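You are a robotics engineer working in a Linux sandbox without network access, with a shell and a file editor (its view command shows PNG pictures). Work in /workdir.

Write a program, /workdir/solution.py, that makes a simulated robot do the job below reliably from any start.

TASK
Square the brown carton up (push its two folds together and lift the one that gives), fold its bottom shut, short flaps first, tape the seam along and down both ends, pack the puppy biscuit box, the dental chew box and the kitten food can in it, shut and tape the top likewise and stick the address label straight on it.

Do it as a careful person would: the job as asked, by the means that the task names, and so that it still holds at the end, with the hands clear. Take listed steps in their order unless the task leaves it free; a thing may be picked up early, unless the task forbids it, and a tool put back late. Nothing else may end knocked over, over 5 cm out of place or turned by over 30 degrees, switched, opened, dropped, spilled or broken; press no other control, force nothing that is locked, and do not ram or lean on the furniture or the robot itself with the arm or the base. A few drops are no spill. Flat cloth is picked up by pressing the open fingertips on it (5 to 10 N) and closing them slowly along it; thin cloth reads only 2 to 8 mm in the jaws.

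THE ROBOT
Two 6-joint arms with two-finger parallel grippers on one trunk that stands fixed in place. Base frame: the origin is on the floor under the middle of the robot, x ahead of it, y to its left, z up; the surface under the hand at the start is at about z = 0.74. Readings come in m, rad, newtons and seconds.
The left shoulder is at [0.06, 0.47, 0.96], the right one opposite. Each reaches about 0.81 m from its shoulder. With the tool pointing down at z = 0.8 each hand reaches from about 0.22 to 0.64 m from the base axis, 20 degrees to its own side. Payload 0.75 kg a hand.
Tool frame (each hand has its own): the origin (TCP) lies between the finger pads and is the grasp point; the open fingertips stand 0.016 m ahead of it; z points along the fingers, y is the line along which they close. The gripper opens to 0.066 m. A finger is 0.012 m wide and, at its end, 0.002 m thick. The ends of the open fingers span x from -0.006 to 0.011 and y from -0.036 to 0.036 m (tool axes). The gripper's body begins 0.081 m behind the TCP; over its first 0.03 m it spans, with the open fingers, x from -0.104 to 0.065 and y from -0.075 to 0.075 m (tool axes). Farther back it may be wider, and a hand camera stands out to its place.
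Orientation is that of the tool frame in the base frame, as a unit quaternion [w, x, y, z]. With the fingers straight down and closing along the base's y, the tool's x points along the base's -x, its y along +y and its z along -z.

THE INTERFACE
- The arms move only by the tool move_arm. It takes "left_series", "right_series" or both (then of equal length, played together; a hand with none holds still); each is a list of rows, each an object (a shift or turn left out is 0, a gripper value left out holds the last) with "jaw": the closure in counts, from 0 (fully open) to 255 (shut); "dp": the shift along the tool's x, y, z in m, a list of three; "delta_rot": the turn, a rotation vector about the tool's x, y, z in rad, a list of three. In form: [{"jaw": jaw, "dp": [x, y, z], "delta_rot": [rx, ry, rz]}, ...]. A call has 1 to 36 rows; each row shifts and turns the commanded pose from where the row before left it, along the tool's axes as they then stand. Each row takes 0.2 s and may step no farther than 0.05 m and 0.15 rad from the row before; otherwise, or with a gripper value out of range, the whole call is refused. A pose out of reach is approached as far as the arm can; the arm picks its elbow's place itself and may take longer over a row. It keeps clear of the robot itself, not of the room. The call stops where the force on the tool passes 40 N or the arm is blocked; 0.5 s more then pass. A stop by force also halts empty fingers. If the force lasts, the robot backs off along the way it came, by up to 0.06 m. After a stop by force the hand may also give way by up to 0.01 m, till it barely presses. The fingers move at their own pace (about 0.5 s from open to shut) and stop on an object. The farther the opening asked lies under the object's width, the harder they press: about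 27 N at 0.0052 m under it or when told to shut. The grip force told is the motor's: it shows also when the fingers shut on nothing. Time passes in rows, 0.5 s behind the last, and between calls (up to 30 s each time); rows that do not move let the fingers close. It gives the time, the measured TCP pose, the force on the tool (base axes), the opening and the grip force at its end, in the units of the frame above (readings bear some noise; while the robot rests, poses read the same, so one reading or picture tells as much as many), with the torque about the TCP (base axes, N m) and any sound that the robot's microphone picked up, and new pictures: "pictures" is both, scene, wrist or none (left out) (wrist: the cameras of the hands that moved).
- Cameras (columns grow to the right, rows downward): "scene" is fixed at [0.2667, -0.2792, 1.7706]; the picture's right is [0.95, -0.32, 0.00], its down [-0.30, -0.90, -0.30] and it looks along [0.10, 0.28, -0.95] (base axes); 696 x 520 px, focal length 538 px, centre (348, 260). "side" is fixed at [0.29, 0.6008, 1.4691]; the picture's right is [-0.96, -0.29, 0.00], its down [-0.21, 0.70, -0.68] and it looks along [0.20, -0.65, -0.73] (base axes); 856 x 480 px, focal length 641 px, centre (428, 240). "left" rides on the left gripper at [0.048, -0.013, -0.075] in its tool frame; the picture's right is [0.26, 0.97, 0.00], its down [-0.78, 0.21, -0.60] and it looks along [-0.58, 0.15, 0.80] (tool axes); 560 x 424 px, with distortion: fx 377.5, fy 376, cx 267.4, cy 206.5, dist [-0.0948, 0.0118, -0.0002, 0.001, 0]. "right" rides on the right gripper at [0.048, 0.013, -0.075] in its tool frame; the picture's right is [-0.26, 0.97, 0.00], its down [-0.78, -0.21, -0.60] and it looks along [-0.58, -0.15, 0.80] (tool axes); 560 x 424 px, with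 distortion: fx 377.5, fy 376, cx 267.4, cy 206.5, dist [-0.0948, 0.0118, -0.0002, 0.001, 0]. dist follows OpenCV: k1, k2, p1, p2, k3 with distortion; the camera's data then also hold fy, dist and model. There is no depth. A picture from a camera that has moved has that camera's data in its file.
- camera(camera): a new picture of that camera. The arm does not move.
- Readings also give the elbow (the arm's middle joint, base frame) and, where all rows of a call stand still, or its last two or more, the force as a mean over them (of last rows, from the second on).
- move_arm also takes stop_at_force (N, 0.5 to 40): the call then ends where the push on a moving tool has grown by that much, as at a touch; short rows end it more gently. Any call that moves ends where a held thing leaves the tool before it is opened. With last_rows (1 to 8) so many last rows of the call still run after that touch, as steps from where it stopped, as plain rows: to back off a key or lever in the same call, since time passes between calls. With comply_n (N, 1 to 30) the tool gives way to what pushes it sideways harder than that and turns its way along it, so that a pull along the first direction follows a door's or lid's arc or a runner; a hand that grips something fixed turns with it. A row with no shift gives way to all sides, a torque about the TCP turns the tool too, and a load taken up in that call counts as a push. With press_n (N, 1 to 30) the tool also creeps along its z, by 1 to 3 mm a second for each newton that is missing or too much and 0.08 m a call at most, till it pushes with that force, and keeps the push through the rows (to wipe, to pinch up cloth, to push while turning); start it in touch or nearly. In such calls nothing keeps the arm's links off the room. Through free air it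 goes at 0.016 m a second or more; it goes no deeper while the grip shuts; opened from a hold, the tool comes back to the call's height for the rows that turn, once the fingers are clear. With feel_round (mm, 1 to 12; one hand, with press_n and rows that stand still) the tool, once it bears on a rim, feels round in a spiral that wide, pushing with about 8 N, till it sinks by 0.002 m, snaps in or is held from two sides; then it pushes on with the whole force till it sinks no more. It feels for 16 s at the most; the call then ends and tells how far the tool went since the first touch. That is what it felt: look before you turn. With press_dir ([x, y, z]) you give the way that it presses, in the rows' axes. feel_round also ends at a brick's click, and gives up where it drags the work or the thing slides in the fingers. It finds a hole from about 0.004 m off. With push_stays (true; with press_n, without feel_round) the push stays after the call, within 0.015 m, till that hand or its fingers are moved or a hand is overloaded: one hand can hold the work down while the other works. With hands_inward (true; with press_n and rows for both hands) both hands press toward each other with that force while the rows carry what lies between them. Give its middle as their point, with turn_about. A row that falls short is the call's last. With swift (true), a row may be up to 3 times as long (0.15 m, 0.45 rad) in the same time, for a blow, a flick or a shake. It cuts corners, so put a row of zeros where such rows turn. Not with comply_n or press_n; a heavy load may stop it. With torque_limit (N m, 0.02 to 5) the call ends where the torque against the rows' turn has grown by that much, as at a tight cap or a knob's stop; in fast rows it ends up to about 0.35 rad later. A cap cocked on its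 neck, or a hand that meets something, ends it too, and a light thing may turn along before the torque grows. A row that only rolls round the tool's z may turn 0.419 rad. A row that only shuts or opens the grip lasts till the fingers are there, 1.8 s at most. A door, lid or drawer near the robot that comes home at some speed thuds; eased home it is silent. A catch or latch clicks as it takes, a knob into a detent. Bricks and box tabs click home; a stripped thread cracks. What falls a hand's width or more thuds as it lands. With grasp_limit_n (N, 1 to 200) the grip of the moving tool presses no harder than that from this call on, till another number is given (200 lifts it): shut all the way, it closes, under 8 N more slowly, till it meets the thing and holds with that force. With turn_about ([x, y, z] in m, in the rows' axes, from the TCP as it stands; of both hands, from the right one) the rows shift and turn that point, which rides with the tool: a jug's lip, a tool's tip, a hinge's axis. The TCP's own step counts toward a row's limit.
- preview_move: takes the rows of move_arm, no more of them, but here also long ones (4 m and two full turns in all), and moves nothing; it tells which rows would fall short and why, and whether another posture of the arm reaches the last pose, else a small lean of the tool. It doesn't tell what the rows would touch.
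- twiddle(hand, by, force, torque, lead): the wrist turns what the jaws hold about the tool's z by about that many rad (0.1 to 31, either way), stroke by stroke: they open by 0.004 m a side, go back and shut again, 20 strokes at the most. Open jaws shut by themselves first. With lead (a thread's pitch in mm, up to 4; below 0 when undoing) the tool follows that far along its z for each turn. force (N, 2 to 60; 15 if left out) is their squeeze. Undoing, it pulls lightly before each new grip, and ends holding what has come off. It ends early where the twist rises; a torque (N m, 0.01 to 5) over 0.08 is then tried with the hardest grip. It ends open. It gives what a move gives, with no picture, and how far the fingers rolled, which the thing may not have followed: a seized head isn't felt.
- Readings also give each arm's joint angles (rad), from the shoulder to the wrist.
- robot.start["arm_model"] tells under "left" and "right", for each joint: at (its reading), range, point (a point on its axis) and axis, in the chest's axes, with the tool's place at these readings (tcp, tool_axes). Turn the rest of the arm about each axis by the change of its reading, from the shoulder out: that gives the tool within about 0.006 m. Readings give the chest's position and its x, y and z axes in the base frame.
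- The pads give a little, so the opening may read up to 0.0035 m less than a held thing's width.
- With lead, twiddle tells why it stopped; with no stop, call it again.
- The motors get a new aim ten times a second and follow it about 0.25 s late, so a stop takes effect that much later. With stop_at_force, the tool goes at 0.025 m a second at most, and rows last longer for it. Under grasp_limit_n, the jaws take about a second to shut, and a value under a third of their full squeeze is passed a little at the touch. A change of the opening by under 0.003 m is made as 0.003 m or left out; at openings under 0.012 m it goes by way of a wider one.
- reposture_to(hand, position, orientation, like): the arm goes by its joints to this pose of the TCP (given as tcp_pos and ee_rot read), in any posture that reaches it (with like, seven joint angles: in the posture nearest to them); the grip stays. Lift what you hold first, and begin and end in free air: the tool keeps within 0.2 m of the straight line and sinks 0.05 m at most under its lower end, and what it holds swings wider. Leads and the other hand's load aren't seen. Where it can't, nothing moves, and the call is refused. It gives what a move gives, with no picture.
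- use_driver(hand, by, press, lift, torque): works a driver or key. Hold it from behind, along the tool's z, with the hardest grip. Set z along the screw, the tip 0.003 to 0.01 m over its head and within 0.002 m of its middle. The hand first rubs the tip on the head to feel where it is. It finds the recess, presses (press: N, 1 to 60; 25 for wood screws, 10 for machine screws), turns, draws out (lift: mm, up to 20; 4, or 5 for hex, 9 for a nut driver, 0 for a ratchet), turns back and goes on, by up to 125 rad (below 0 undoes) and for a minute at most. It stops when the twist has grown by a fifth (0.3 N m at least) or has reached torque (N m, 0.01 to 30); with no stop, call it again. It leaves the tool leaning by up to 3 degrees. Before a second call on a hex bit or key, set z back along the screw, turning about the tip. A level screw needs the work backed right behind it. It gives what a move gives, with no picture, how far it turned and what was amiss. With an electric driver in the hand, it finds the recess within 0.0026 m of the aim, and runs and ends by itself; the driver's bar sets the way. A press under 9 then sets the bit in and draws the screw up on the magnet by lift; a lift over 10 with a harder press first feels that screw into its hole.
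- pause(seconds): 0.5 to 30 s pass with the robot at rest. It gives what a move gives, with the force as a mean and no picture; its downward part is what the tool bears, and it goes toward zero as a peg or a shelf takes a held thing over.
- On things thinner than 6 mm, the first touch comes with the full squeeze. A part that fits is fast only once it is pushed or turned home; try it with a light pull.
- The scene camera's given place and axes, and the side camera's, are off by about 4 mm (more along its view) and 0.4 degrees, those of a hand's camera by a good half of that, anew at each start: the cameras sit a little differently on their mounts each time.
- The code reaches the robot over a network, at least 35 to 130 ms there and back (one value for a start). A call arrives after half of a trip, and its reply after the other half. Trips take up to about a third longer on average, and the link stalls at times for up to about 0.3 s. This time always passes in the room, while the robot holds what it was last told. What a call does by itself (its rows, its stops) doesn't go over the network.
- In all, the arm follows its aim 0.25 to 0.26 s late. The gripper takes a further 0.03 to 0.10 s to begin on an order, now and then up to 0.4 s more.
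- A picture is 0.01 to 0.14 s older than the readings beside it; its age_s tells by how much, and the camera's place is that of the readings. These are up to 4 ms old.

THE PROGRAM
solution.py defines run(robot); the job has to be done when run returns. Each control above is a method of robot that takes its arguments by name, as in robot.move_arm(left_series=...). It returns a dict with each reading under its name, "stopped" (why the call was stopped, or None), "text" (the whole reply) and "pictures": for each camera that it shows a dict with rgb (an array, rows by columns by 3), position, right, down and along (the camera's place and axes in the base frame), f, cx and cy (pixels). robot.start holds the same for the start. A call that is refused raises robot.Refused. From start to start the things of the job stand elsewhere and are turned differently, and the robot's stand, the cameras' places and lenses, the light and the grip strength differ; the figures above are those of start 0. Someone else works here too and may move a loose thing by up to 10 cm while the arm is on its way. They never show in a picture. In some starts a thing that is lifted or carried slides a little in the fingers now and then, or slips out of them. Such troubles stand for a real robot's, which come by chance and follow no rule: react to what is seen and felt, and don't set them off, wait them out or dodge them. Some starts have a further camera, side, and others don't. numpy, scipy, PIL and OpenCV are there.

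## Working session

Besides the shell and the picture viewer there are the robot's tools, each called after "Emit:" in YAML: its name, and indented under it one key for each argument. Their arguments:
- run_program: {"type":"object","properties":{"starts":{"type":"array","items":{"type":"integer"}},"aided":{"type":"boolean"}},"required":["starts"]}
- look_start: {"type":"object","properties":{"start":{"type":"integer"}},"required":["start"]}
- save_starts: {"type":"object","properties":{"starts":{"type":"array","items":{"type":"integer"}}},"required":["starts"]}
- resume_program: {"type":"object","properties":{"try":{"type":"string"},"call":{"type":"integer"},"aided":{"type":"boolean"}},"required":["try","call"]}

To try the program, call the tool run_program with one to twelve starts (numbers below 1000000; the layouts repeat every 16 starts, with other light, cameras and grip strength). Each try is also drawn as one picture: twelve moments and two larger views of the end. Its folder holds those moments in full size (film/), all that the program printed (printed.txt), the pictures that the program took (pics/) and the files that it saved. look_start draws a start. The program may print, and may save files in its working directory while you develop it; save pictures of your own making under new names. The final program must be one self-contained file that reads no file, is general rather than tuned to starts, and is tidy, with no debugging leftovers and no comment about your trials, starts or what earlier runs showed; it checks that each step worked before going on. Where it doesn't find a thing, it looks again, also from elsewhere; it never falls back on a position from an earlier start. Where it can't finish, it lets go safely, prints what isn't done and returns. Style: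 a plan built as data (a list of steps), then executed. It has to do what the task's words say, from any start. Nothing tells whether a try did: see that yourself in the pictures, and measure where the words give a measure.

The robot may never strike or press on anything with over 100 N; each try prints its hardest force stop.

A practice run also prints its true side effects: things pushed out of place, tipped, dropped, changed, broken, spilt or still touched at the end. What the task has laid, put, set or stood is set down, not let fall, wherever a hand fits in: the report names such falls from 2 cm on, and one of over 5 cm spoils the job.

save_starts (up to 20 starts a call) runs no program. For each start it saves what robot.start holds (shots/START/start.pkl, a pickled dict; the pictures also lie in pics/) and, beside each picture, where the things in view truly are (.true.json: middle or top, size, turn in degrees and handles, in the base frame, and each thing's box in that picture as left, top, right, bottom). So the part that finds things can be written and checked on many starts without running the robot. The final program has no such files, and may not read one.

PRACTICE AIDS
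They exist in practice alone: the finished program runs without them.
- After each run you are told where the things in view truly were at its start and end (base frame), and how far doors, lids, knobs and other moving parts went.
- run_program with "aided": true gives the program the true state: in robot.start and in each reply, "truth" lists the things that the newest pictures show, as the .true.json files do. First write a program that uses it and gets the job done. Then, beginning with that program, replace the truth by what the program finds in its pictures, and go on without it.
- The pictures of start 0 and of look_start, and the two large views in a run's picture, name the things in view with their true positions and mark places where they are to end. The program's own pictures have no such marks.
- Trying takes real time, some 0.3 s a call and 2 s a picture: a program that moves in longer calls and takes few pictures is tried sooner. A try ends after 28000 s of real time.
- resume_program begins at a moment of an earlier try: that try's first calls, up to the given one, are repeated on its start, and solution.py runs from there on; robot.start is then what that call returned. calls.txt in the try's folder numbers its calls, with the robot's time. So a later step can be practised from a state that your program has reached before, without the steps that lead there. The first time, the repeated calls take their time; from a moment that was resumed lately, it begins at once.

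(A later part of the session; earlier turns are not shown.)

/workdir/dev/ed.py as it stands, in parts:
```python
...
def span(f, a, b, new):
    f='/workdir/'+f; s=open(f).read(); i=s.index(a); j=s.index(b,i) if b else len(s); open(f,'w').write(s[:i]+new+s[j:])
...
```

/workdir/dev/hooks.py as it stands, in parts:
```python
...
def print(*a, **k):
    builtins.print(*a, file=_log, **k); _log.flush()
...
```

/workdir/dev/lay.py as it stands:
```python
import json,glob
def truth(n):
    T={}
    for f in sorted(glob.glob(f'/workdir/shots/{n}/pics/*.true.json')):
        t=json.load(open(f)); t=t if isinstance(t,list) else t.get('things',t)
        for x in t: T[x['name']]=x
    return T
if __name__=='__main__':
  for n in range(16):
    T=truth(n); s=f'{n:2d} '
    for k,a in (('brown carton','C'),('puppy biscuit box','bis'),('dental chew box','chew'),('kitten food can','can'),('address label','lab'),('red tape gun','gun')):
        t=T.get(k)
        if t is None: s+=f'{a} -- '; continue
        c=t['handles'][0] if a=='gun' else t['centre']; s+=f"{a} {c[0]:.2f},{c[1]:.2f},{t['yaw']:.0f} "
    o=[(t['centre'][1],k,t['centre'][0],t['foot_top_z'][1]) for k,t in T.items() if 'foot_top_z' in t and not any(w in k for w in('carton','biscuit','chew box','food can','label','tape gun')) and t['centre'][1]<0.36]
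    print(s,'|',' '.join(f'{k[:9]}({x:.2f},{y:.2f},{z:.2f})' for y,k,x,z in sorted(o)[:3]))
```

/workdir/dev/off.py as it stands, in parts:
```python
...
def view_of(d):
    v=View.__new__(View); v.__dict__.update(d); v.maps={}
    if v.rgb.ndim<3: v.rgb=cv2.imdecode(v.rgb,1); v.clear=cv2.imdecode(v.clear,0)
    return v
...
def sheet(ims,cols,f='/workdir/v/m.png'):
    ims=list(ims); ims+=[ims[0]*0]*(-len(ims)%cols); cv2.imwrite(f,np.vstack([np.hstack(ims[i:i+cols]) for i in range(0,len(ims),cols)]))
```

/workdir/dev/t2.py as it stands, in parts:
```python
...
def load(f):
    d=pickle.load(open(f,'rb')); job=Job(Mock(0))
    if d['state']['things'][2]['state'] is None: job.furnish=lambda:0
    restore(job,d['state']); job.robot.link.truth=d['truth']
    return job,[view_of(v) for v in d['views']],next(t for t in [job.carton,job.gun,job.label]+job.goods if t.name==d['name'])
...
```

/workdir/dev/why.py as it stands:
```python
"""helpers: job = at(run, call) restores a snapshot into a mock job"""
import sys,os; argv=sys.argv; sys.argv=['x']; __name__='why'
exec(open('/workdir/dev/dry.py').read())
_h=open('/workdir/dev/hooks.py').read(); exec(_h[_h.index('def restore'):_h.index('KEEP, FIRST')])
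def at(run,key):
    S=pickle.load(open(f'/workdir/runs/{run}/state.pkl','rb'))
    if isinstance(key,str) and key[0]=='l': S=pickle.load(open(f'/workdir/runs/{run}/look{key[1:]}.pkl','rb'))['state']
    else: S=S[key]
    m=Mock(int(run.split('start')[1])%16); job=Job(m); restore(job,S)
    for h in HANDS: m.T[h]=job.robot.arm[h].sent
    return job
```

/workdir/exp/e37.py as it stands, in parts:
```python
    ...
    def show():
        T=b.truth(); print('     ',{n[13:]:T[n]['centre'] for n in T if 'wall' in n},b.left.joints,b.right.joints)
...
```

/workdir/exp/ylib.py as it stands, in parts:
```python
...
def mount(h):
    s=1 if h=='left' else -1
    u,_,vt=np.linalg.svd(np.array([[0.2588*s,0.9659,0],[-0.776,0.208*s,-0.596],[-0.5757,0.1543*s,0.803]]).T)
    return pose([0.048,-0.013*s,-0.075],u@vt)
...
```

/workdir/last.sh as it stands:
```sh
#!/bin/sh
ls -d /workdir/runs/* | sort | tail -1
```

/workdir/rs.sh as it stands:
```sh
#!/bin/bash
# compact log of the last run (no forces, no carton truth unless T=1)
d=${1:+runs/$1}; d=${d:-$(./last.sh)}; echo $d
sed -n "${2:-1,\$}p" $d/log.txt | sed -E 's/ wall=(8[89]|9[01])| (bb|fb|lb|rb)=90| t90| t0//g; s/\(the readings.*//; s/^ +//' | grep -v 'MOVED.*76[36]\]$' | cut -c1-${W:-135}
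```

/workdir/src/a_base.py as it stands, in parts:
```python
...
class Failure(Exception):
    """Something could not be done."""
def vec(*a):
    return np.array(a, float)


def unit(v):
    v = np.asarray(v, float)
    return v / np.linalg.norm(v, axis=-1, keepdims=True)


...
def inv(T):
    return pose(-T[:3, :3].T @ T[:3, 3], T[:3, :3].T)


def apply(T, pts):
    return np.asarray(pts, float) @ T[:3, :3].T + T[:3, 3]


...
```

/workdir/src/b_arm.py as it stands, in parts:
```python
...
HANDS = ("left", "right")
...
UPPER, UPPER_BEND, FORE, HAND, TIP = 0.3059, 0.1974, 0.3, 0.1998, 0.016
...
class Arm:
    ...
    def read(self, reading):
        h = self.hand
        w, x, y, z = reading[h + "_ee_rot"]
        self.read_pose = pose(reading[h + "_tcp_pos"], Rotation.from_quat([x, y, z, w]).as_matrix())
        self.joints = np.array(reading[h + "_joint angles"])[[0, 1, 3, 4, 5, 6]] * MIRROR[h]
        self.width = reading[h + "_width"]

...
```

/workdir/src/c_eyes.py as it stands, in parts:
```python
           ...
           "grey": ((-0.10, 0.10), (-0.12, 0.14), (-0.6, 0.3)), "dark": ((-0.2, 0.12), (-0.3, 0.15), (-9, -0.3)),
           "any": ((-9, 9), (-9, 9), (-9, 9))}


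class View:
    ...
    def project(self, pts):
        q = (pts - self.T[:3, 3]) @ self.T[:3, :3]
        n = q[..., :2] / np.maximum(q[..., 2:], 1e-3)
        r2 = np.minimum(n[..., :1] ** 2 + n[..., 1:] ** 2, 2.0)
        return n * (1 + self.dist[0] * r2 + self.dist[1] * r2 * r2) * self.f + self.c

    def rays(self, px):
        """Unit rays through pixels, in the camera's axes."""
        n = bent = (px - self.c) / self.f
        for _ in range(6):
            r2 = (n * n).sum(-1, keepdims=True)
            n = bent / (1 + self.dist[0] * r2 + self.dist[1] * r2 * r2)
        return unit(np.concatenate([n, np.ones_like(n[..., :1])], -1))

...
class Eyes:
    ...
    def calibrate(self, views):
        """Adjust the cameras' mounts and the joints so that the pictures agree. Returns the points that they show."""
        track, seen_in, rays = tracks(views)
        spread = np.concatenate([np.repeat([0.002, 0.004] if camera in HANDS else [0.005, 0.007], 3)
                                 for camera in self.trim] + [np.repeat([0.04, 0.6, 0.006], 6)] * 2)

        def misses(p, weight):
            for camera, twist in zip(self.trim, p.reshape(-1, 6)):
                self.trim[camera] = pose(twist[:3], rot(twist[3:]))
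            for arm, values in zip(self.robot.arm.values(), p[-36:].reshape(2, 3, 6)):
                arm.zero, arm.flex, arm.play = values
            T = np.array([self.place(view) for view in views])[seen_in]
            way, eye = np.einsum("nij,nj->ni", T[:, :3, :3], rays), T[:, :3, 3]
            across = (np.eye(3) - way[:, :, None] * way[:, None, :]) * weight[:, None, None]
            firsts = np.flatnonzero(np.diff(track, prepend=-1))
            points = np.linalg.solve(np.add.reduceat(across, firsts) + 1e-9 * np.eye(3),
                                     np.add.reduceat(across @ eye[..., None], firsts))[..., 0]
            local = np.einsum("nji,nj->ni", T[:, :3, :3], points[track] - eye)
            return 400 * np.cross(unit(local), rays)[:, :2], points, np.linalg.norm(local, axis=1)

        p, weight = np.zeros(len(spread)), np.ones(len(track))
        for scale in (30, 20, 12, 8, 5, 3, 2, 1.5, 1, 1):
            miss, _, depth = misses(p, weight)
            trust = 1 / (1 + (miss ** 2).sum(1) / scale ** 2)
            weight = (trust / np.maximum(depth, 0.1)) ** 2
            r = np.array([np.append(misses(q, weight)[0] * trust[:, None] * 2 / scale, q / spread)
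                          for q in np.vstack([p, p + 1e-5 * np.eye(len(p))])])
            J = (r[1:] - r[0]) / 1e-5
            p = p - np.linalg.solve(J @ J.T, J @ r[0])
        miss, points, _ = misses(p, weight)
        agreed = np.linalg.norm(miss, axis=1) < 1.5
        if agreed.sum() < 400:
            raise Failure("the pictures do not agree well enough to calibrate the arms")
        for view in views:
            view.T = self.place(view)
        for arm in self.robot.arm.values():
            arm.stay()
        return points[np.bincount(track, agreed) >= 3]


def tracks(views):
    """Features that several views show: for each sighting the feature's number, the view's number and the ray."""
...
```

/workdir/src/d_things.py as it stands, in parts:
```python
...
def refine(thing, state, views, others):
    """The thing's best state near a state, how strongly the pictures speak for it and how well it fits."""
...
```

View /workdir/v/m.png

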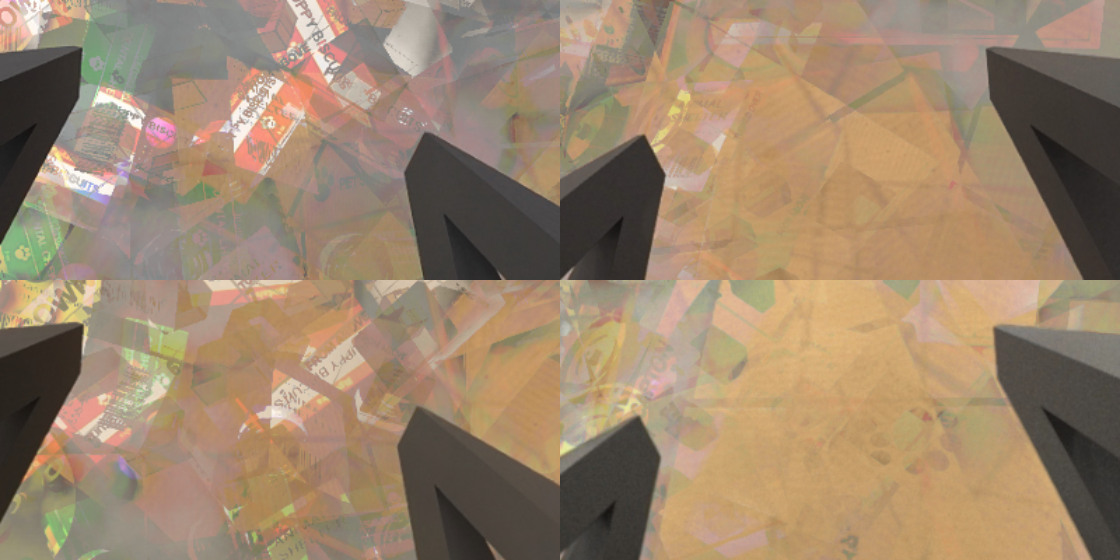

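```bash
cd /workdir && cat > /tmp/t8.py <<'E'
exec(open('/workdir/dev/off.py').read())
def corners(M,h):
    g=np.sort(M.max(-1),0)[-2].astype(float); out=[]
    for c,ds in {'left':(((136,96),(0.6,-0.8)),((385,156),(0.0,-1))),'right':(((139,157),(0.0,-1)),((386,94),(-0.6,-0.8)))}[h]:
        x,y=c; W=g[y-25:y+25,x-25:x+25]; thr=cv2.threshold(W.astype(np.uint8),0,1,cv2.THRESH_OTSU)[0]; m=cv2.morphologyEx((W<thr).astype(np.uint8),cv2.MORPH_OPEN,np.ones((2,2))); 
        P=np.argwhere(m)[:,::-1]+(x-25,y-25); out.append(P[(P@np.array(ds)).argmax()])
    return np.array(out,float)
R={h:[] for h in HANDS}
for r in sorted(glob.glob('/workdir/runs/130_start*')+glob.glob('/workdir/runs/124_start*')):
    f=sorted(glob.glob(f'{r}/look*.pkl'),key=lambda f:int(f.split('look')[1][:-4]))[0]; d=pickle.load(open(f,'rb')); V=[view_of(v) for v in d['views']]; S=pickle.load(open(r+'/state.pkl','rb'))[1]
    o=r[14:]
    for h in HANDS:
        vs=[v for v in V if v.camera==h]; px=corners(np.array([v.rgb for v in vs]),h); rays=vs[0].rays(px); o+=f' | {px.astype(int).ravel()}'; row=[]
        for T in (S['mount'][h],S['mount'][h]@S['trim'][h]):
            w=rays@T[:3,:3].T; P=T[:3,3]+w*((TIP-T[2,3])/w[:,2:]); o+=f' {(1000*P[:,:2].mean(0)).round(1)}'; row+=list(1000*P[:,:2].ravel())
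        R[h].append(row)
    print(o)
for h in HANDS: print(h,np.median(R[h],0).round(1),np.std(R[h],0).round(1))
E
python3 /tmp/t8.py
```

```text
124_start0 | [156 102 389 159] [7.  1.7] [8.8 1.5] | [127 154 378  91] [ 8.3 -3. ] [2.6 0.1]
124_start11 | [147  85 407 151] [10.2  1.9] [7.7 0.4] | [147 155 389  69] [11.2  0.1] [11.1 -0.4]
124_start12 | [156  94 399 154] [9.9 2.2] [8.6 0.6] | [142 156 391  95] [7.3 1.2] [8.2 0.8]
124_start2 | [148 100 365 133] [ 9.6 -4.8] [11.4 -4.9] | [142 160 403  69] [11.6  2.1] [11.6  3.1]
124_start3 | [160  77 407 158] [11.7  3.5] [12.9  0.1] | [136 142 396  75] [13.8  2.2] [ 7.  -0.1]
124_start4 | [149  97 389 157] [ 8.  -0.4] [8.4 0.3] | [151 162 394 103] [5.8 2.3] [8.4 1.1]
124_start6 | [143  93 390 155] [ 9.2 -0.6] [ 9.7 -0.7] | [156 167 361  87] [ 7.4 -1.3] [11.3 -3.9]
124_start8 | [146 105 389 165] [5.7 1.2] [7.3 1.7] | [126 141 384 111] [ 7.5 -1.8] [11.2  0.5]
130_start1 | [145  87 392 149] [11.2 -0.6] [9.3 1. ] | [154 162 406  69] [8.9 4.3] [11.8  4.3]
130_start10 | [139  92 378 151] [ 8.4 -2.9] [7.6 0.8] | [136 158 391  94] [ 7.8 -2.1] [ 8.  -1.6]
130_start13 | [147  96 384 154] [ 7.9 -1.5] [7.6 0.5] | [143 149 381  90] [11.1 -0.5] [ 9.9 -0.4]
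130_start14 | [159  94 401 155] [9.3 3.2] [7.6 0.7] | [139 151 384  90] [ 8.6 -0.3] [ 6.2 -0.2]
130_start15 | [150  97 388 157] [ 8.  -0.2] [7.2 0.3] | [145 156 399  93] [7.9 2.4] [7.4 1.7]
130_start19 | [139  95 384 155] [ 7.1 -2.7] [6.2 1. ] | [136 158 386  95] [ 8.7 -1.8] [ 4.9 -4. ]
130_start20 | [151 100 392 160] [7.1 0.2] [8.  0.1] | [142 149 401  83] [11.6  2.8] [9.5 0.7]
130_start22 | [150  85 391 146] [10.8  0. ] [7.6 0.6] | [137 150 392  86] [ 9.6 -0.8] [ 6.6 -2.2]
130_start28 | [150 102 394 162] [7.2 1. ] [ 8.4 -0.2] | [146 157 393  97] [8.1 2.6] [9.8 1.9]
130_start5 | [149  95 388 153] [ 8.2 -0.4] [6.8 0.7] | [141 155 397  69] [11.6 -0.1] [12.4  0.7]
130_start7 | [136  86 392 150] [ 9.5 -2.3] [ 8.6 -0. ] | [141 157 390  96] [ 9.4 -0.7] [10.5 -0.8]
130_start9 | [147 102 395 164] [6.3 0.5] [ 8.2 -1. ] | [148 153 392  92] [9.7 1.4] [7.1 0.4]
left [  8.3 -32.8   8.3  32.7   8.2 -32.7   7.9  33.8] [1.9 1.7 1.7 3.  1.8 0.6 1.7 2.5]
right [  8.3 -32.8   9.5  33.9   7.7 -33.3   8.4  34. ] [2.3 2.1 3.1 2.6 2.5 1.2 3.7 3.3]
```

```bash
cd /workdir && cat > /tmp/t8.py <<'E'
exec(open('/workdir/dev/off.py').read())
def tips(vs,mount,XC=0.002,SX=0.32,SY=0.37,show=None):
    view=copy.copy(vs[0]); view.T=mount
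    tones=np.log(np.array([cv2.GaussianBlur(v.rgb,(0,0),1) for v in vs],np.float32).sum(-1)+30)
    edges=np.median(np.hypot(*np.gradient(tones,axis=(1,2))),axis=0); out=[]
    for side in (-1,1):
        P=np.array([(XC+x*(0.006+SX*b),side*(0.033+y*(0.002+SY*b)),TIP-b) for x in (-1,1) for y in (0,1) for b in (0,0.03)])
        tip_=view.project(vec(XC,side*0.033,TIP)); T=np.zeros((71,71),np.uint8)
        cv2.polylines(T,[cv2.convexHull(((view.project(P)-tip_+35)*16).astype(np.int32))],True,255,1,cv2.LINE_AA,4)
        x,y=tip_.round().astype(int); W=edges[y-60:y+61,x-60:x+61].astype(np.float32); R=cv2.matchTemplate(np.minimum(W,0.05),T.astype(np.float32),cv2.TM_CCOEFF_NORMED); _,q,_,(dx,dy)=cv2.minMaxLoc(R)
        out.append((x+dx-25,y+dy-25,q))
        if show is not None:
            im=cv2.cvtColor(np.clip(W[dy:dy+71,dx:dx+71]*2500,0,255).astype(np.uint8),8); im[...,2]=T; show.append(cv2.resize(im,None,fx=3,fy=3))
    return np.array(out)
D=[]
for r in sorted(glob.glob('/workdir/runs/130_start*')+glob.glob('/workdir/runs/124_start*')):
    f=sorted(glob.glob(f'{r}/look*.pkl'),key=lambda f:int(f.split('look')[1][:-4]))[0]; d=pickle.load(open(f,'rb')); D.append((r,[view_of(v) for v in d['views']],pickle.load(open(r+'/state.pkl','rb'))[1]))
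def go(verb=False,show=None,**k):
  R={h:[] for h in HANDS}
  for r,V,S in (D if verb else D[:4]):
    o=r[14:]
    for h in HANDS:
        vs=[v for v in V if v.camera==h]; t=tips(vs,S['mount'][h],show=show if len(R[h])<2 else None,**k); rays=vs[0].rays(t[:,:2]); row=[]
        for T in (S['mount'][h],S['mount'][h]@S['trim'][h]):
            w=rays@T[:3,:3].T; P=T[:3,3]+w*((TIP-T[2,3])/w[:,2:]); row+=list(1000*P[:,:2].ravel())
        R[h].append(row+list(t[:,2]))
  if verb:
    for h in HANDS: print(h,np.mean(R[h],0).round(2),np.std(R[h],0).round(1),np.min(R[h],0)[-2:]); print(np.round([(r[5]+r[7])/2 for r in R[h]],1))
  return np.mean([np.mean(R[h],0)[-2:] for h in HANDS])
if __name__=='__main__':
  for SX in (0,0.1,0.2,0.32): print(SX,[round(go(SX=SX,SY=SY),2) for SY in (0.2,0.3,0.37,0.5)])
  ims=[]; go(True,ims,SX=0.2); sheet(ims,4)
E
python3 /tmp/t8.py
```

```text
0 [np.float64(0.45), np.float64(0.44), np.float64(0.43), np.float64(0.44)]
0.1 [np.float64(0.42), np.float64(0.43), np.float64(0.45), np.float64(0.47)]
0.2 [np.float64(0.45), np.float64(0.46), np.float64(0.46), np.float64(0.45)]
0.32 [np.float64(0.4), np.float64(0.38), np.float64(0.38), np.float64(0.36)]
left [  2.94 -33.38   3.03  33.32   2.74 -33.2    2.81  33.56   0.44   0.47] [1.6 1.7 1.6 2.1 1.1 0.6 1.1 0.8 0.  0. ] [0.358 0.377]
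[ 1.3  0.3  0.4  0.1 -0.3 -0.1 -0.8  1.3  0.6  0.6  0.4  0.6 -0.2  0.7 -0.2  0.6 -0.4  0.3 -0.4 -1.3]
right [  2.7  -33.33   2.8   34.03   2.25 -33.3    2.36  33.24   0.42   0.49] [2.7 2.  2.8 1.9 1.9 1.1 1.9 1.8 0.  0. ] [0.33  0.436]
[ 0.1  1.   1.  -0.  -0.3  0.9 -0.1  0.7  2.  -1.9 -0.6 -0.3  1.8 -3.7  0.9 -2.3  1.7 -0.4 -0.9  0. ]
```

View /workdir/v/m.png

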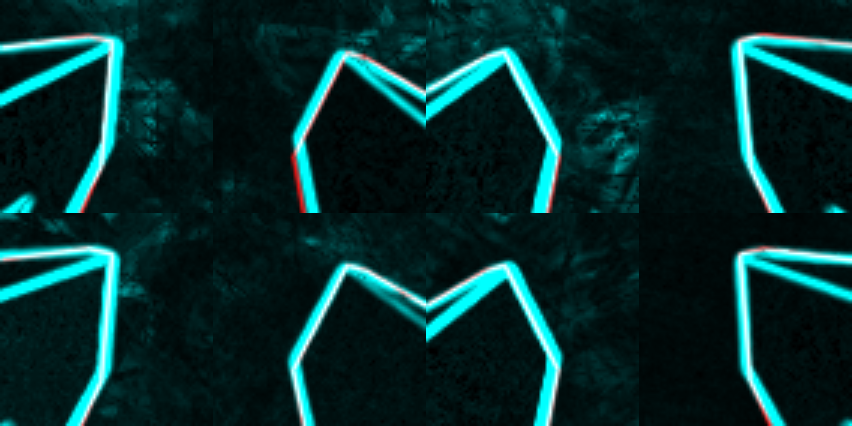

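```bash
cd /workdir && cat > /tmp/e3.py <<'E'
import sys; sys.path.insert(0,'dev'); from ed import *
sub(C,"""           "any": ((-9, 9), (-9, 9), (-9, 9))}
""","""           "any": ((-9, 9), (-9, 9), (-9, 9))}
FINGERTIPS = np.array([(0.0027, side * 0.0333, TIP) for side in (-1, 1)])
""")
sub(C,'''        """Adjust the cameras' mounts and the joints so that the pictures agree. Returns the points that they show."""
        track, seen_in, rays = tracks(views)
''','''        """Adjust the cameras' mounts and the joints so that the pictures agree, and show the fingertips where they are."""
        track, seen_in, rays = tracks(views)
        tips = {hand: fingertip_rays([view for view in views if view.camera == hand], self.mount[hand]) for hand in HANDS}
''')
sub(C,'''            return 400 * np.cross(unit(local), rays)[:, :2], points, np.linalg.norm(local, axis=1)
''','''            return 400 * np.cross(unit(local), rays)[:, :2], np.linalg.norm(local, axis=1)

        def residuals(p, weight, trust):
            miss = misses(p, weight)[0] * trust[:, None]
            beside = [400 * np.cross(unit(apply(inv(self.mount[hand] @ self.trim[hand]), FINGERTIPS)), tips[hand])
                      for hand in HANDS]
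            return np.concatenate([miss.ravel(), np.ravel(beside), p / spread])
''')
sub(C,"miss, _, depth = misses(p, weight)","miss, depth = misses(p, weight)")
span(C,"            r = np.array([np.append(misses(q, weight)","            J = (r[1:]","            r = np.array([residuals(q, weight, trust * 2 / scale) for q in np.vstack([p, p + 1e-5 * np.eye(len(p))])])\n")
span(C,"        miss, points, _ = misses(p, weight)","            raise Failure(\"the pictures do not agree","        if (np.linalg.norm(misses(p, weight)[0], axis=1) < 1.5).sum() < 400:\n")
sub(C,"        return points[np.bincount(track, agreed) >= 3]\n",'''

def fingertip_rays(views, mount):
    """The rays to the open fingertips, whose edges stay in all of a hand's pictures."""
    tones = np.log(np.array([cv2.GaussianBlur(view.rgb, (0, 0), 1) for view in views], np.float32).sum(-1) + 30)
    edges, view, found = np.sqrt(np.median(np.hypot(*np.gradient(tones, axis=(1, 2))), axis=0)), copy.copy(views[0]), []
    view.T = mount
    for end in FINGERTIPS:
        corners = [end + vec(x * (0.006 + 0.15 * back), math.copysign(y * (0.002 + 0.42 * back), end[1]), -back)
                   for x in (-1, 1) for y in (0, 1) for back in (0, 0.03)]
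        hull = cv2.convexHull((16 * (view.project(np.array(corners)) - view.project(end) + 35)).astype(np.int32))
        pattern = cv2.polylines(np.zeros((71, 71), np.uint8), [hull], True, 255, 1, cv2.LINE_AA, 4)
        window = cv2.getRectSubPix(edges.astype(np.float32), (131, 131), view.project(end).tolist())
        shift = cv2.minMaxLoc(cv2.matchTemplate(window, pattern.astype(np.float32), cv2.TM_CCOEFF_NORMED))[3]
        found.append(view.project(end) + shift - 30)
    return view.rays(np.array(found))
''')
E
python3 /tmp/e3.py; cat > /tmp/t9.py <<'E'
exec(open('/workdir/dev/why.py').read())
from lay import truth
for r in sorted(glob.glob('/workdir/runs/130_start*')+glob.glob('/workdir/runs/124_start*'))[int(argv[1])::2]:
    fs=sorted(glob.glob(f'{r}/look*.pkl'),key=lambda f:int(f.split('look')[1][:-4])); d=pickle.load(open(fs[0],'rb')); V=[view_of(v) for v in d['views']]
    job=at(r[14:],1); o=r[14:]; T=d['truth']
    def errs():
        E=[]
        for g in job.goods:
            if g.name in T: s=refine(g,g.state,V,[])[0]; E.append(1000*(s[:2]-T[g.name]['centre'][:2]))
        return np.mean(E,0).round(0)
    o+=f' {errs()}'
    job.eyes.trim={c:np.eye(4) for c in job.eyes.trim}; job.eyes.calibrate(V); o+=f' -> {errs()}'
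    for h in HANDS:
        rays=fingertip_rays([v for v in V if v.camera==h],job.eyes.mount[h])
        for M in (job.eyes.mount[h],job.eyes.mount[h]@job.eyes.trim[h]):
            w=rays@M[:3,:3].T; P=M[:3,3]+w*((TIP-M[2,3])/w[:,2:]); o+=' '+str((1000*(P-FINGERTIPS)[:,:2].ravel()).round(1)).replace('  ',' ')
    print(o)
E
python3 /tmp/t9.py 0 > /tmp/o0 & python3 /tmp/t9.py 1 > /tmp/o1; wait; cat /tmp/o0 /tmp/o1
```

```text
124_start0 [-0. -0.] -> [-1.  0.] [-1.3 2.7 1. -0.1] [-0.4 0.8 1.3 0. ] [ 0.3 -3.6 0.3 -2.3] [-0.5 -0.1 -0.5 0.5]
124_start12 [-1. -3.] -> [-1. -3.] [1.8 2.4 1.8 1.6] [0.3 0.3 0.3 0.2] [ 0.7 1.3 -0.7 1.5] [ 0.6 1.1 -0.4 0.2]
124_start3 [-4. -4.] -> [-5. -4.] [0.8 2. 1.1 4.2] [ 0.3 -0.1 0.5 0.2] [6. 1.6 6.1 2.3] [-0.2 0.8 -0.1 -0.9]
124_start6 [5. 5.] -> [5. 5.] [ 1.3 -0.6 0.8 -0.7] [ 0.3 0.1 -0.1 0.1] [-5.4 3.2 -5.5 2.2] [-0.5 0.8 -0.7 -0.5]
130_start1 [-1.  3.] -> [-0.  5.] [ 3.5 -0.5 3.1 -1.1] [0.4 0.2 0.1 0. ] [-1.4 2.8 -3.8 1.5] [ 0.8 1. -0.9 0.2]
130_start13 [-2. -3.] -> [-2. -3.] [-0.4 -0.5 -0.1 -3. ] [-0.3 0.2 -0.2 -0.1] [ 4.4 1.1 3.3 -2. ] [ 1.1 0.3 0.2 -0.4]
130_start15 [-4.  6.] -> [-3.  5.] [ 0.1 0.3 -0.4 -1.4] [-0.2 0.1 -0.5 0.1] [-0.2 1.8 0.  3.4] [-0.3 0.5 -0.1 0.7]
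130_start20 [ 4. -1.] -> [ 4. -1.] [-1.1 0.3 -0.8 -0.5] [-0.2 0.2 0. -0.6] [3.9 2.1 4.6 4. ] [0.3 0.5 0.6 0.1]
130_start28 [-2. -2.] -> [-2. -3.] [-1.1 0.3 -1.2 0.9] [ 0.1 -0.4 0.1 -0. ] [ 0.1 2.2 -0.1 2.6] [0.6 1.2 0.3 0.6]
130_start7 [-1. -1.] -> [-2. -1.] [ 1.6 -3.7 1.6 -1.7] [ 0.1 -0.  0.1 -0.2] [ 1.8 -1.4 1.5 -0.1] [ 0.7 -0.4 0.4 -0.2]
124_start11 [8. 2.] -> [8. 1.] [2.5 0.1 2. 3.4] [ 0.1 -0. -0.3 0.1] [-0.5 0.4 0.1 2.9] [-0.2 -0.2 0.3 -0.3]
124_start2 [-4. -4.] -> [-4. -4.] [-1.4 0.1 -1.6 0.4] [ 0.2 0.4 0.1 -0.3] [-0.1 0.3 0.2 -2.1] [-0.2 0.3 -0. -0.2]
124_start4 [4. 0.] -> [ 3. -0.] [ 0.2 -0.3 -0.4 -1.4] [ 0.1 0.1 -0.3 -0.2] [-0.4 2.6 0.1 2.1] [0.3 0.4 0.6 0.3]
124_start8 [-0. -1.] -> [-0.  0.] [-2.4 0.7 -2.5 1.1] [-0.2 0.5 -0.2 0.6] [-4.1 -1.6 -5.7 -1.5] [ 0.5 0.7 -0.8 0.2]
130_start10 [ 1. -2.] -> [ 2. -1.] [ 0.1 -1.8 -0.1 -4.3] [-0.1 0.4 -0.4 -0.1] [-0.4 -3.6 -0.1 -0.8] [ 0.1 -0.5 0.4 -0.6]
130_start14 [ 2. -1.] -> [ 2. -0.] [1.2 3.5 1. 2.3] [-0.  0.5 -0.3 -0.4] [ 1.9 0.3 0.5 -0.7] [ 0.3 0.4 -0.7 -0.1]
130_start19 [-3. -7.] -> [-3. -8.] [-1. -3. -1.2 -3.2] [-0. -0.1 -0.3 0.4] [ 0.5 -1.7 0.9 -1.2] [-0.6 0.6 -0.1 -1. ]
130_start22 [5. 4.] -> [5. 5.] [ 3.1 1.  2.7 -1.3] [-0.1 0.2 -0.4 0. ] [ 1.5 -1.8 1.7 -0.1] [-0.4 -0.1 -0.2 -1.3]
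130_start5 [1. 3.] -> [2. 3.] [ 0.1 0.3 0.2 -1.9] [-0.6 0. -0.6 0.1] [ 1.8 -1.7 0.7 -0.5] [ 0.9 -0.4 0.1 -0.4]
130_start9 [4. 2.] -> [4. 2.] [-1.7 -0.9 -1.7 1.4] [ 0. -0.1 0.1 -1. ] [3.3 1.8 1.8 0.7] [ 0.5 -0.3 -0.5 0.6]
```

```bash
cd /workdir && ./rs.sh 130_start20 136,187 | cut -c1-125; ./rs.sh 130_start22 176,205 | cut -c1-125; ./rs.sh 130_start28 160,174 | cut -c1-150
```

```text
runs/130_start20
.[203] l[419,-20,803] m[2,-3,15] F[3,-2,0] w0 r[381,-237,807] m[0,1,1] F[3,0,-3] w60 C[402,-218,792] y170  
.[204] l[423,0,903] m[-1,-1,4] F[3,-2,-1] w0 r[378,-257,907] m[-1,0,2] F[1,1,-3] w60 C[402,-218,792] y170  
see[209] brown carton q0.80/2 [418,-133] [-10,90,0,2,0,2] err[2,-1,1] 0.2 | C[402,-218,792] y170 
STEP 7 pack the puppy biscuit box [209] t=528.2
see[213] puppy biscui q0.51/5 [470,214] 89 err[3,-1] -0.8 z0.759
plan passing_over 2052.0 turn:180 pitch:-15 along:0.02 away:(-0.025, 0) x:0.38 y:0.0
plan nudging 0.5 lean:15
see[215] puppy biscui q0.74/1 [470,214] 89 err[3,-1] -0.8 z0.759
.[216] l[470,214,793] m[-2,-1,1] F[0,0,2] w30 C[402,-218,792] y170  
MOVED [217] puppy biscuit box [467,215,759]->[432,217,759]
.[217] l[430,214,848] m[0,1,2] F[-1,1,-2] w20 C[402,-218,792] y170  
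see[221] puppy biscui q0.46/5 [437,215] 94 err[5,-2] -0.3 z0.759
plan passing_over 3.9 pitch:28 along:-0.02 x:0.41 y:0.0 yaw:270
see[223] puppy biscui q0.63/1 [435,216] 94 err[3,-1] 0.0 z0.759
.[224] l[436,204,792] m[0,-2,3] F[0,0,1] w66 C[402,-218,792] y170  
.[225] l[436,204,757] m[0,-1,1] F[1,-1,1] w66 C[402,-218,792] y170  
.[226] l[436,204,757] m[-2,0,-3] F[1,-1,1] w50 C[402,-218,792] y170  
.[227] l[436,204,822] m[0,-1,1] F[0,0,-3] w50 C[402,-218,792] y170  
Trouble, trying to pack the puppy biscuit box: the left arm finds no free way.
.[228]  C[402,-218,792] y170  
.[229]  C[402,-218,792] y170  
.[230] l[436,202,873] m[0,-1,2] F[0,0,-4] w50 r[287,-268,1053] m[-3,1,0] F[-1,0,-2] w66 C[402,-218,792] y170  
.[232] l[436,204,757] m[-3,2,-1] F[0,0,0] w50 C[402,-218,792] y170  
.[233] l[436,204,757] m[-2,1,-2] F[1,0,0] w64 C[402,-218,792] y170  
.[234] l[436,204,827] m[-1,2,1] F[0,1,-2] w64 C[402,-218,792] y170  
see[239] brown carton q0.79/1 [418,-134] [-10,90,0,2,0,2] err[3,-1,1] -0.1 | C[402,-218,792] y170 
CHECK FAILED
see[243] puppy biscui q0.45/2 [434,216] 94 err[3,-2] 0.1 z0.759
plan passing_over 3.8 pitch:28 along:-0.02 x:0.41 y:0.0 yaw:270
plan passing_over 3.8 pitch:28 along:-0.02 x:0.41 y:0.0 yaw:270
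see[245] puppy biscui q0.62/1 [434,217] 94 err[3,-1] -0.2 z0.759
.[246] l[435,205,792] m[0,0,3] F[0,-1,1] w64 C[402,-218,792] y170  
.[247] l[435,205,757] m[-2,1,0] F[0,0,1] w64 C[402,-218,792] y170  
.[248] l[435,205,757] m[-3,2,-2] F[-1,2,3] w50 C[402,-218,792] y170  
.[249] l[435,205,822] m[-1,-1,1] F[0,0,-2] w50 C[402,-218,792] y170  
.[253] l[410,12,757] m[-1,1,0] F[-4,4,3] w50 C[405,-233,792] y173  
.[254] l[410,12,757] m[0,1,0] F[-1,1,1] w64 C[405,-233,792] y173  
.[255] l[410,12,827] m[0,-3,4] F[0,-1,-2] w64 C[405,-233,792] y173  
plan packing 0.2 away:(-0.025, 0)
plan packing 0.2 away:(-0.025, 0)
see[258] puppy biscui q0.53/4 [410,9] -93 err[2,0] -0.7 z0.759
.[259] r[410,9,790] m[0,2,1] F[-4,-6,1] w66 C[270,-74,923] y111 t160 bt=3  
.[260] r[410,9,755] m[0,0,24] F[-10,-16,24] w66 C[268,-60,926] y110 t162 bt=-5 ft=3  
Trouble, trying to pack the puppy biscuit box: something is in the way of the puppy biscuit box.
.[261]  C[268,-59,926] y110 t162 bt=-4  
.[262]  C[267,-58,926] y110 t162 bt=-4  
.[263] l[298,254,996] m[-1,2,2] F[0,0,-2] w64 r[410,9,859] m[-1,-1,-2] F[-3,-6,-1] w66 C[248,-92,917] y114 t150  
see[269] brown carton q0.33/4 NOT FOUND C[226,-101,909] y113 t141 
see[274] brown carton q0.42/4 NOT FOUND C[226,-101,909] y113 t141 
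see[279] brown carton q0.34/5 NOT FOUND C[226,-101,909] y113 t141 
Could not recover: the brown carton is not to be seen.
NOT DONE pack the puppy biscuit box
runs/130_start22
see[270] puppy biscui q0.77/1 [408,38] 35 err[6,4] 1.1 z0.759
plan passing_over 5.2 along:0.02 away:(-0.025, 0) x:0.3
plan passing_over 5.2 along:0.02 away:(-0.025, 0) x:0.3
see[272] puppy biscui q0.79/1 [409,40] 34 err[7,6] 0.4 z0.759
.[273] l[425,51,790] m[2,1,0] F[1,-1,2] w66 C[358,-218,792] y180  
.[274] l[425,51,755] m[0,0,-1] F[0,-2,1] w66 C[358,-218,792] y180  
.[275] l[425,51,755] m[-1,3,-6] F[-1,1,3] w50 C[358,-218,792] y180  
.[276] l[400,51,820] m[0,-1,2] F[0,0,-3] w50 C[358,-218,792] y180  
.[278] l[320,-40,755] m[0,-1,0] F[0,1,-1] w50 C[334,-298,792] y-170  
.[279] l[320,-40,755] m[0,-1,-1] F[0,0,1] w64 C[334,-298,792] y-170  
.[280] l[320,-40,825] m[1,-1,4] F[1,0,-2] w64 C[334,-298,792] y-170  
plan packing 0.0 pitch:10
plan packing 0.0 
see[283] puppy biscui q0.52/2 [297,-45] 0 err[6,-1] 0.3 z0.759
.[284] r[297,-45,790] m[0,3,0] F[0,1,1] w66 C[334,-298,792] y-170  
.[285] r[297,-45,755] m[-1,0,-1] F[-1,0,2] w66 C[334,-298,792] y-170  
.[286] r[297,-45,755] m[-1,0,-2] F[-1,0,4] w50 C[334,-298,792] y-170  
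.[287] r[297,-45,820] m[0,1,1] F[0,-1,-4] w50 C[334,-298,792] y-170  
.[289] r[365,-159,935] m[-1,1,1] F[1,0,0] w50 C[334,-298,792] y-170  
.[290] r[365,-177,915] m[0,1,4] F[2,4,-1] w50 C[334,-298,792] y-170  
.[291] r[365,-177,865] m[3,2,8] F[-1,1,7] w50 C[326,-286,808] y-172 t95  
.[292] r[365,-163,845] m[1,15,19] F[-2,2,14] w50 C[327,-277,829] y-171 t103 bt=-3  
Trouble, trying to pack the puppy biscuit box: something is in the way of the puppy biscuit box.
.[293]  C[328,-276,831] y-171 t103  
.[294]  C[328,-276,831] y-171 t103  
.[295] l[215,241,998] m[2,1,1] F[0,0,-1] w64 r[366,-147,954] m[0,3,3] F[-1,0,-2] w50 C[359,-241,792] y-158  
TXT 298 stopped in row 3 (right hand): the force on the tool passed its limit at 54 N 
.[298] r[331,-39,837] m[0,0,0] F[-1,-2,4] w51 C[385,-153,815] y-139 t98 bt=6  
Could not recover: a move was stopped (stopped in row 3 (right hand): the force on the tool passed its limit at 54 N 
NOT DONE pack the puppy biscuit box
runs/130_start28
.[233] l[380,-100,802] m[5,0,-2] F[-1,16,2] w0 r[380,-279,807] m[0,-1,2] F[-1,-11,3] w60 C[384,-273,795] y-180 t91  
.[234] l[380,-80,802] m[2,-4,4] F[3,-4,-3] w0 r[380,-299,807] m[1,-1,0] F[-2,0,1] w60 C[379,-273,792] y-179  
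.[235] l[380,-60,902] m[-1,-5,4] F[3,-3,-2] w0 r[380,-319,907] m[-1,0,1] F[0,1,-3] w60 C[379,-273,792] y-179  
see[240] brown carton q0.82/2 [374,-188] [1,90,2,1,2,1] err[-2,-2,1] 0.0 | C[379,-273,792] y-179 
STEP 7 pack the puppy biscuit box [240] t=604.3
see[244] puppy biscui q0.70/1 [427,140] -77 err[-4,-2] -0.2 z0.759
plan passing_over 1013.0 away:(-0.025, 0) x:0.38 y:0.0
plan nudging 0.0 
see[246] puppy biscui q0.48/2 [429,137] -78 err[-2,-5] -1.4 z0.759
.[247] l[429,137,793] m[0,0,3] F[1,-1,1] w30 C[379,-273,792] y-179  
.[248] l[389,137,848] m[-2,0,2] F[0,0,-2] w20 C[379,-273,792] y-179  
see[252] puppy biscui q0.71/1 [426,140] -77 err[-4,-3] -0.1 z0.759
plan passing_over 1012.9 along:-0.02 away:(-0.025, 0) x:0.38 y:0.0
Trouble, trying to pack the puppy biscuit box: the arms have no room for passing over.
.[253]  C[379,-273,792] y-179  
```

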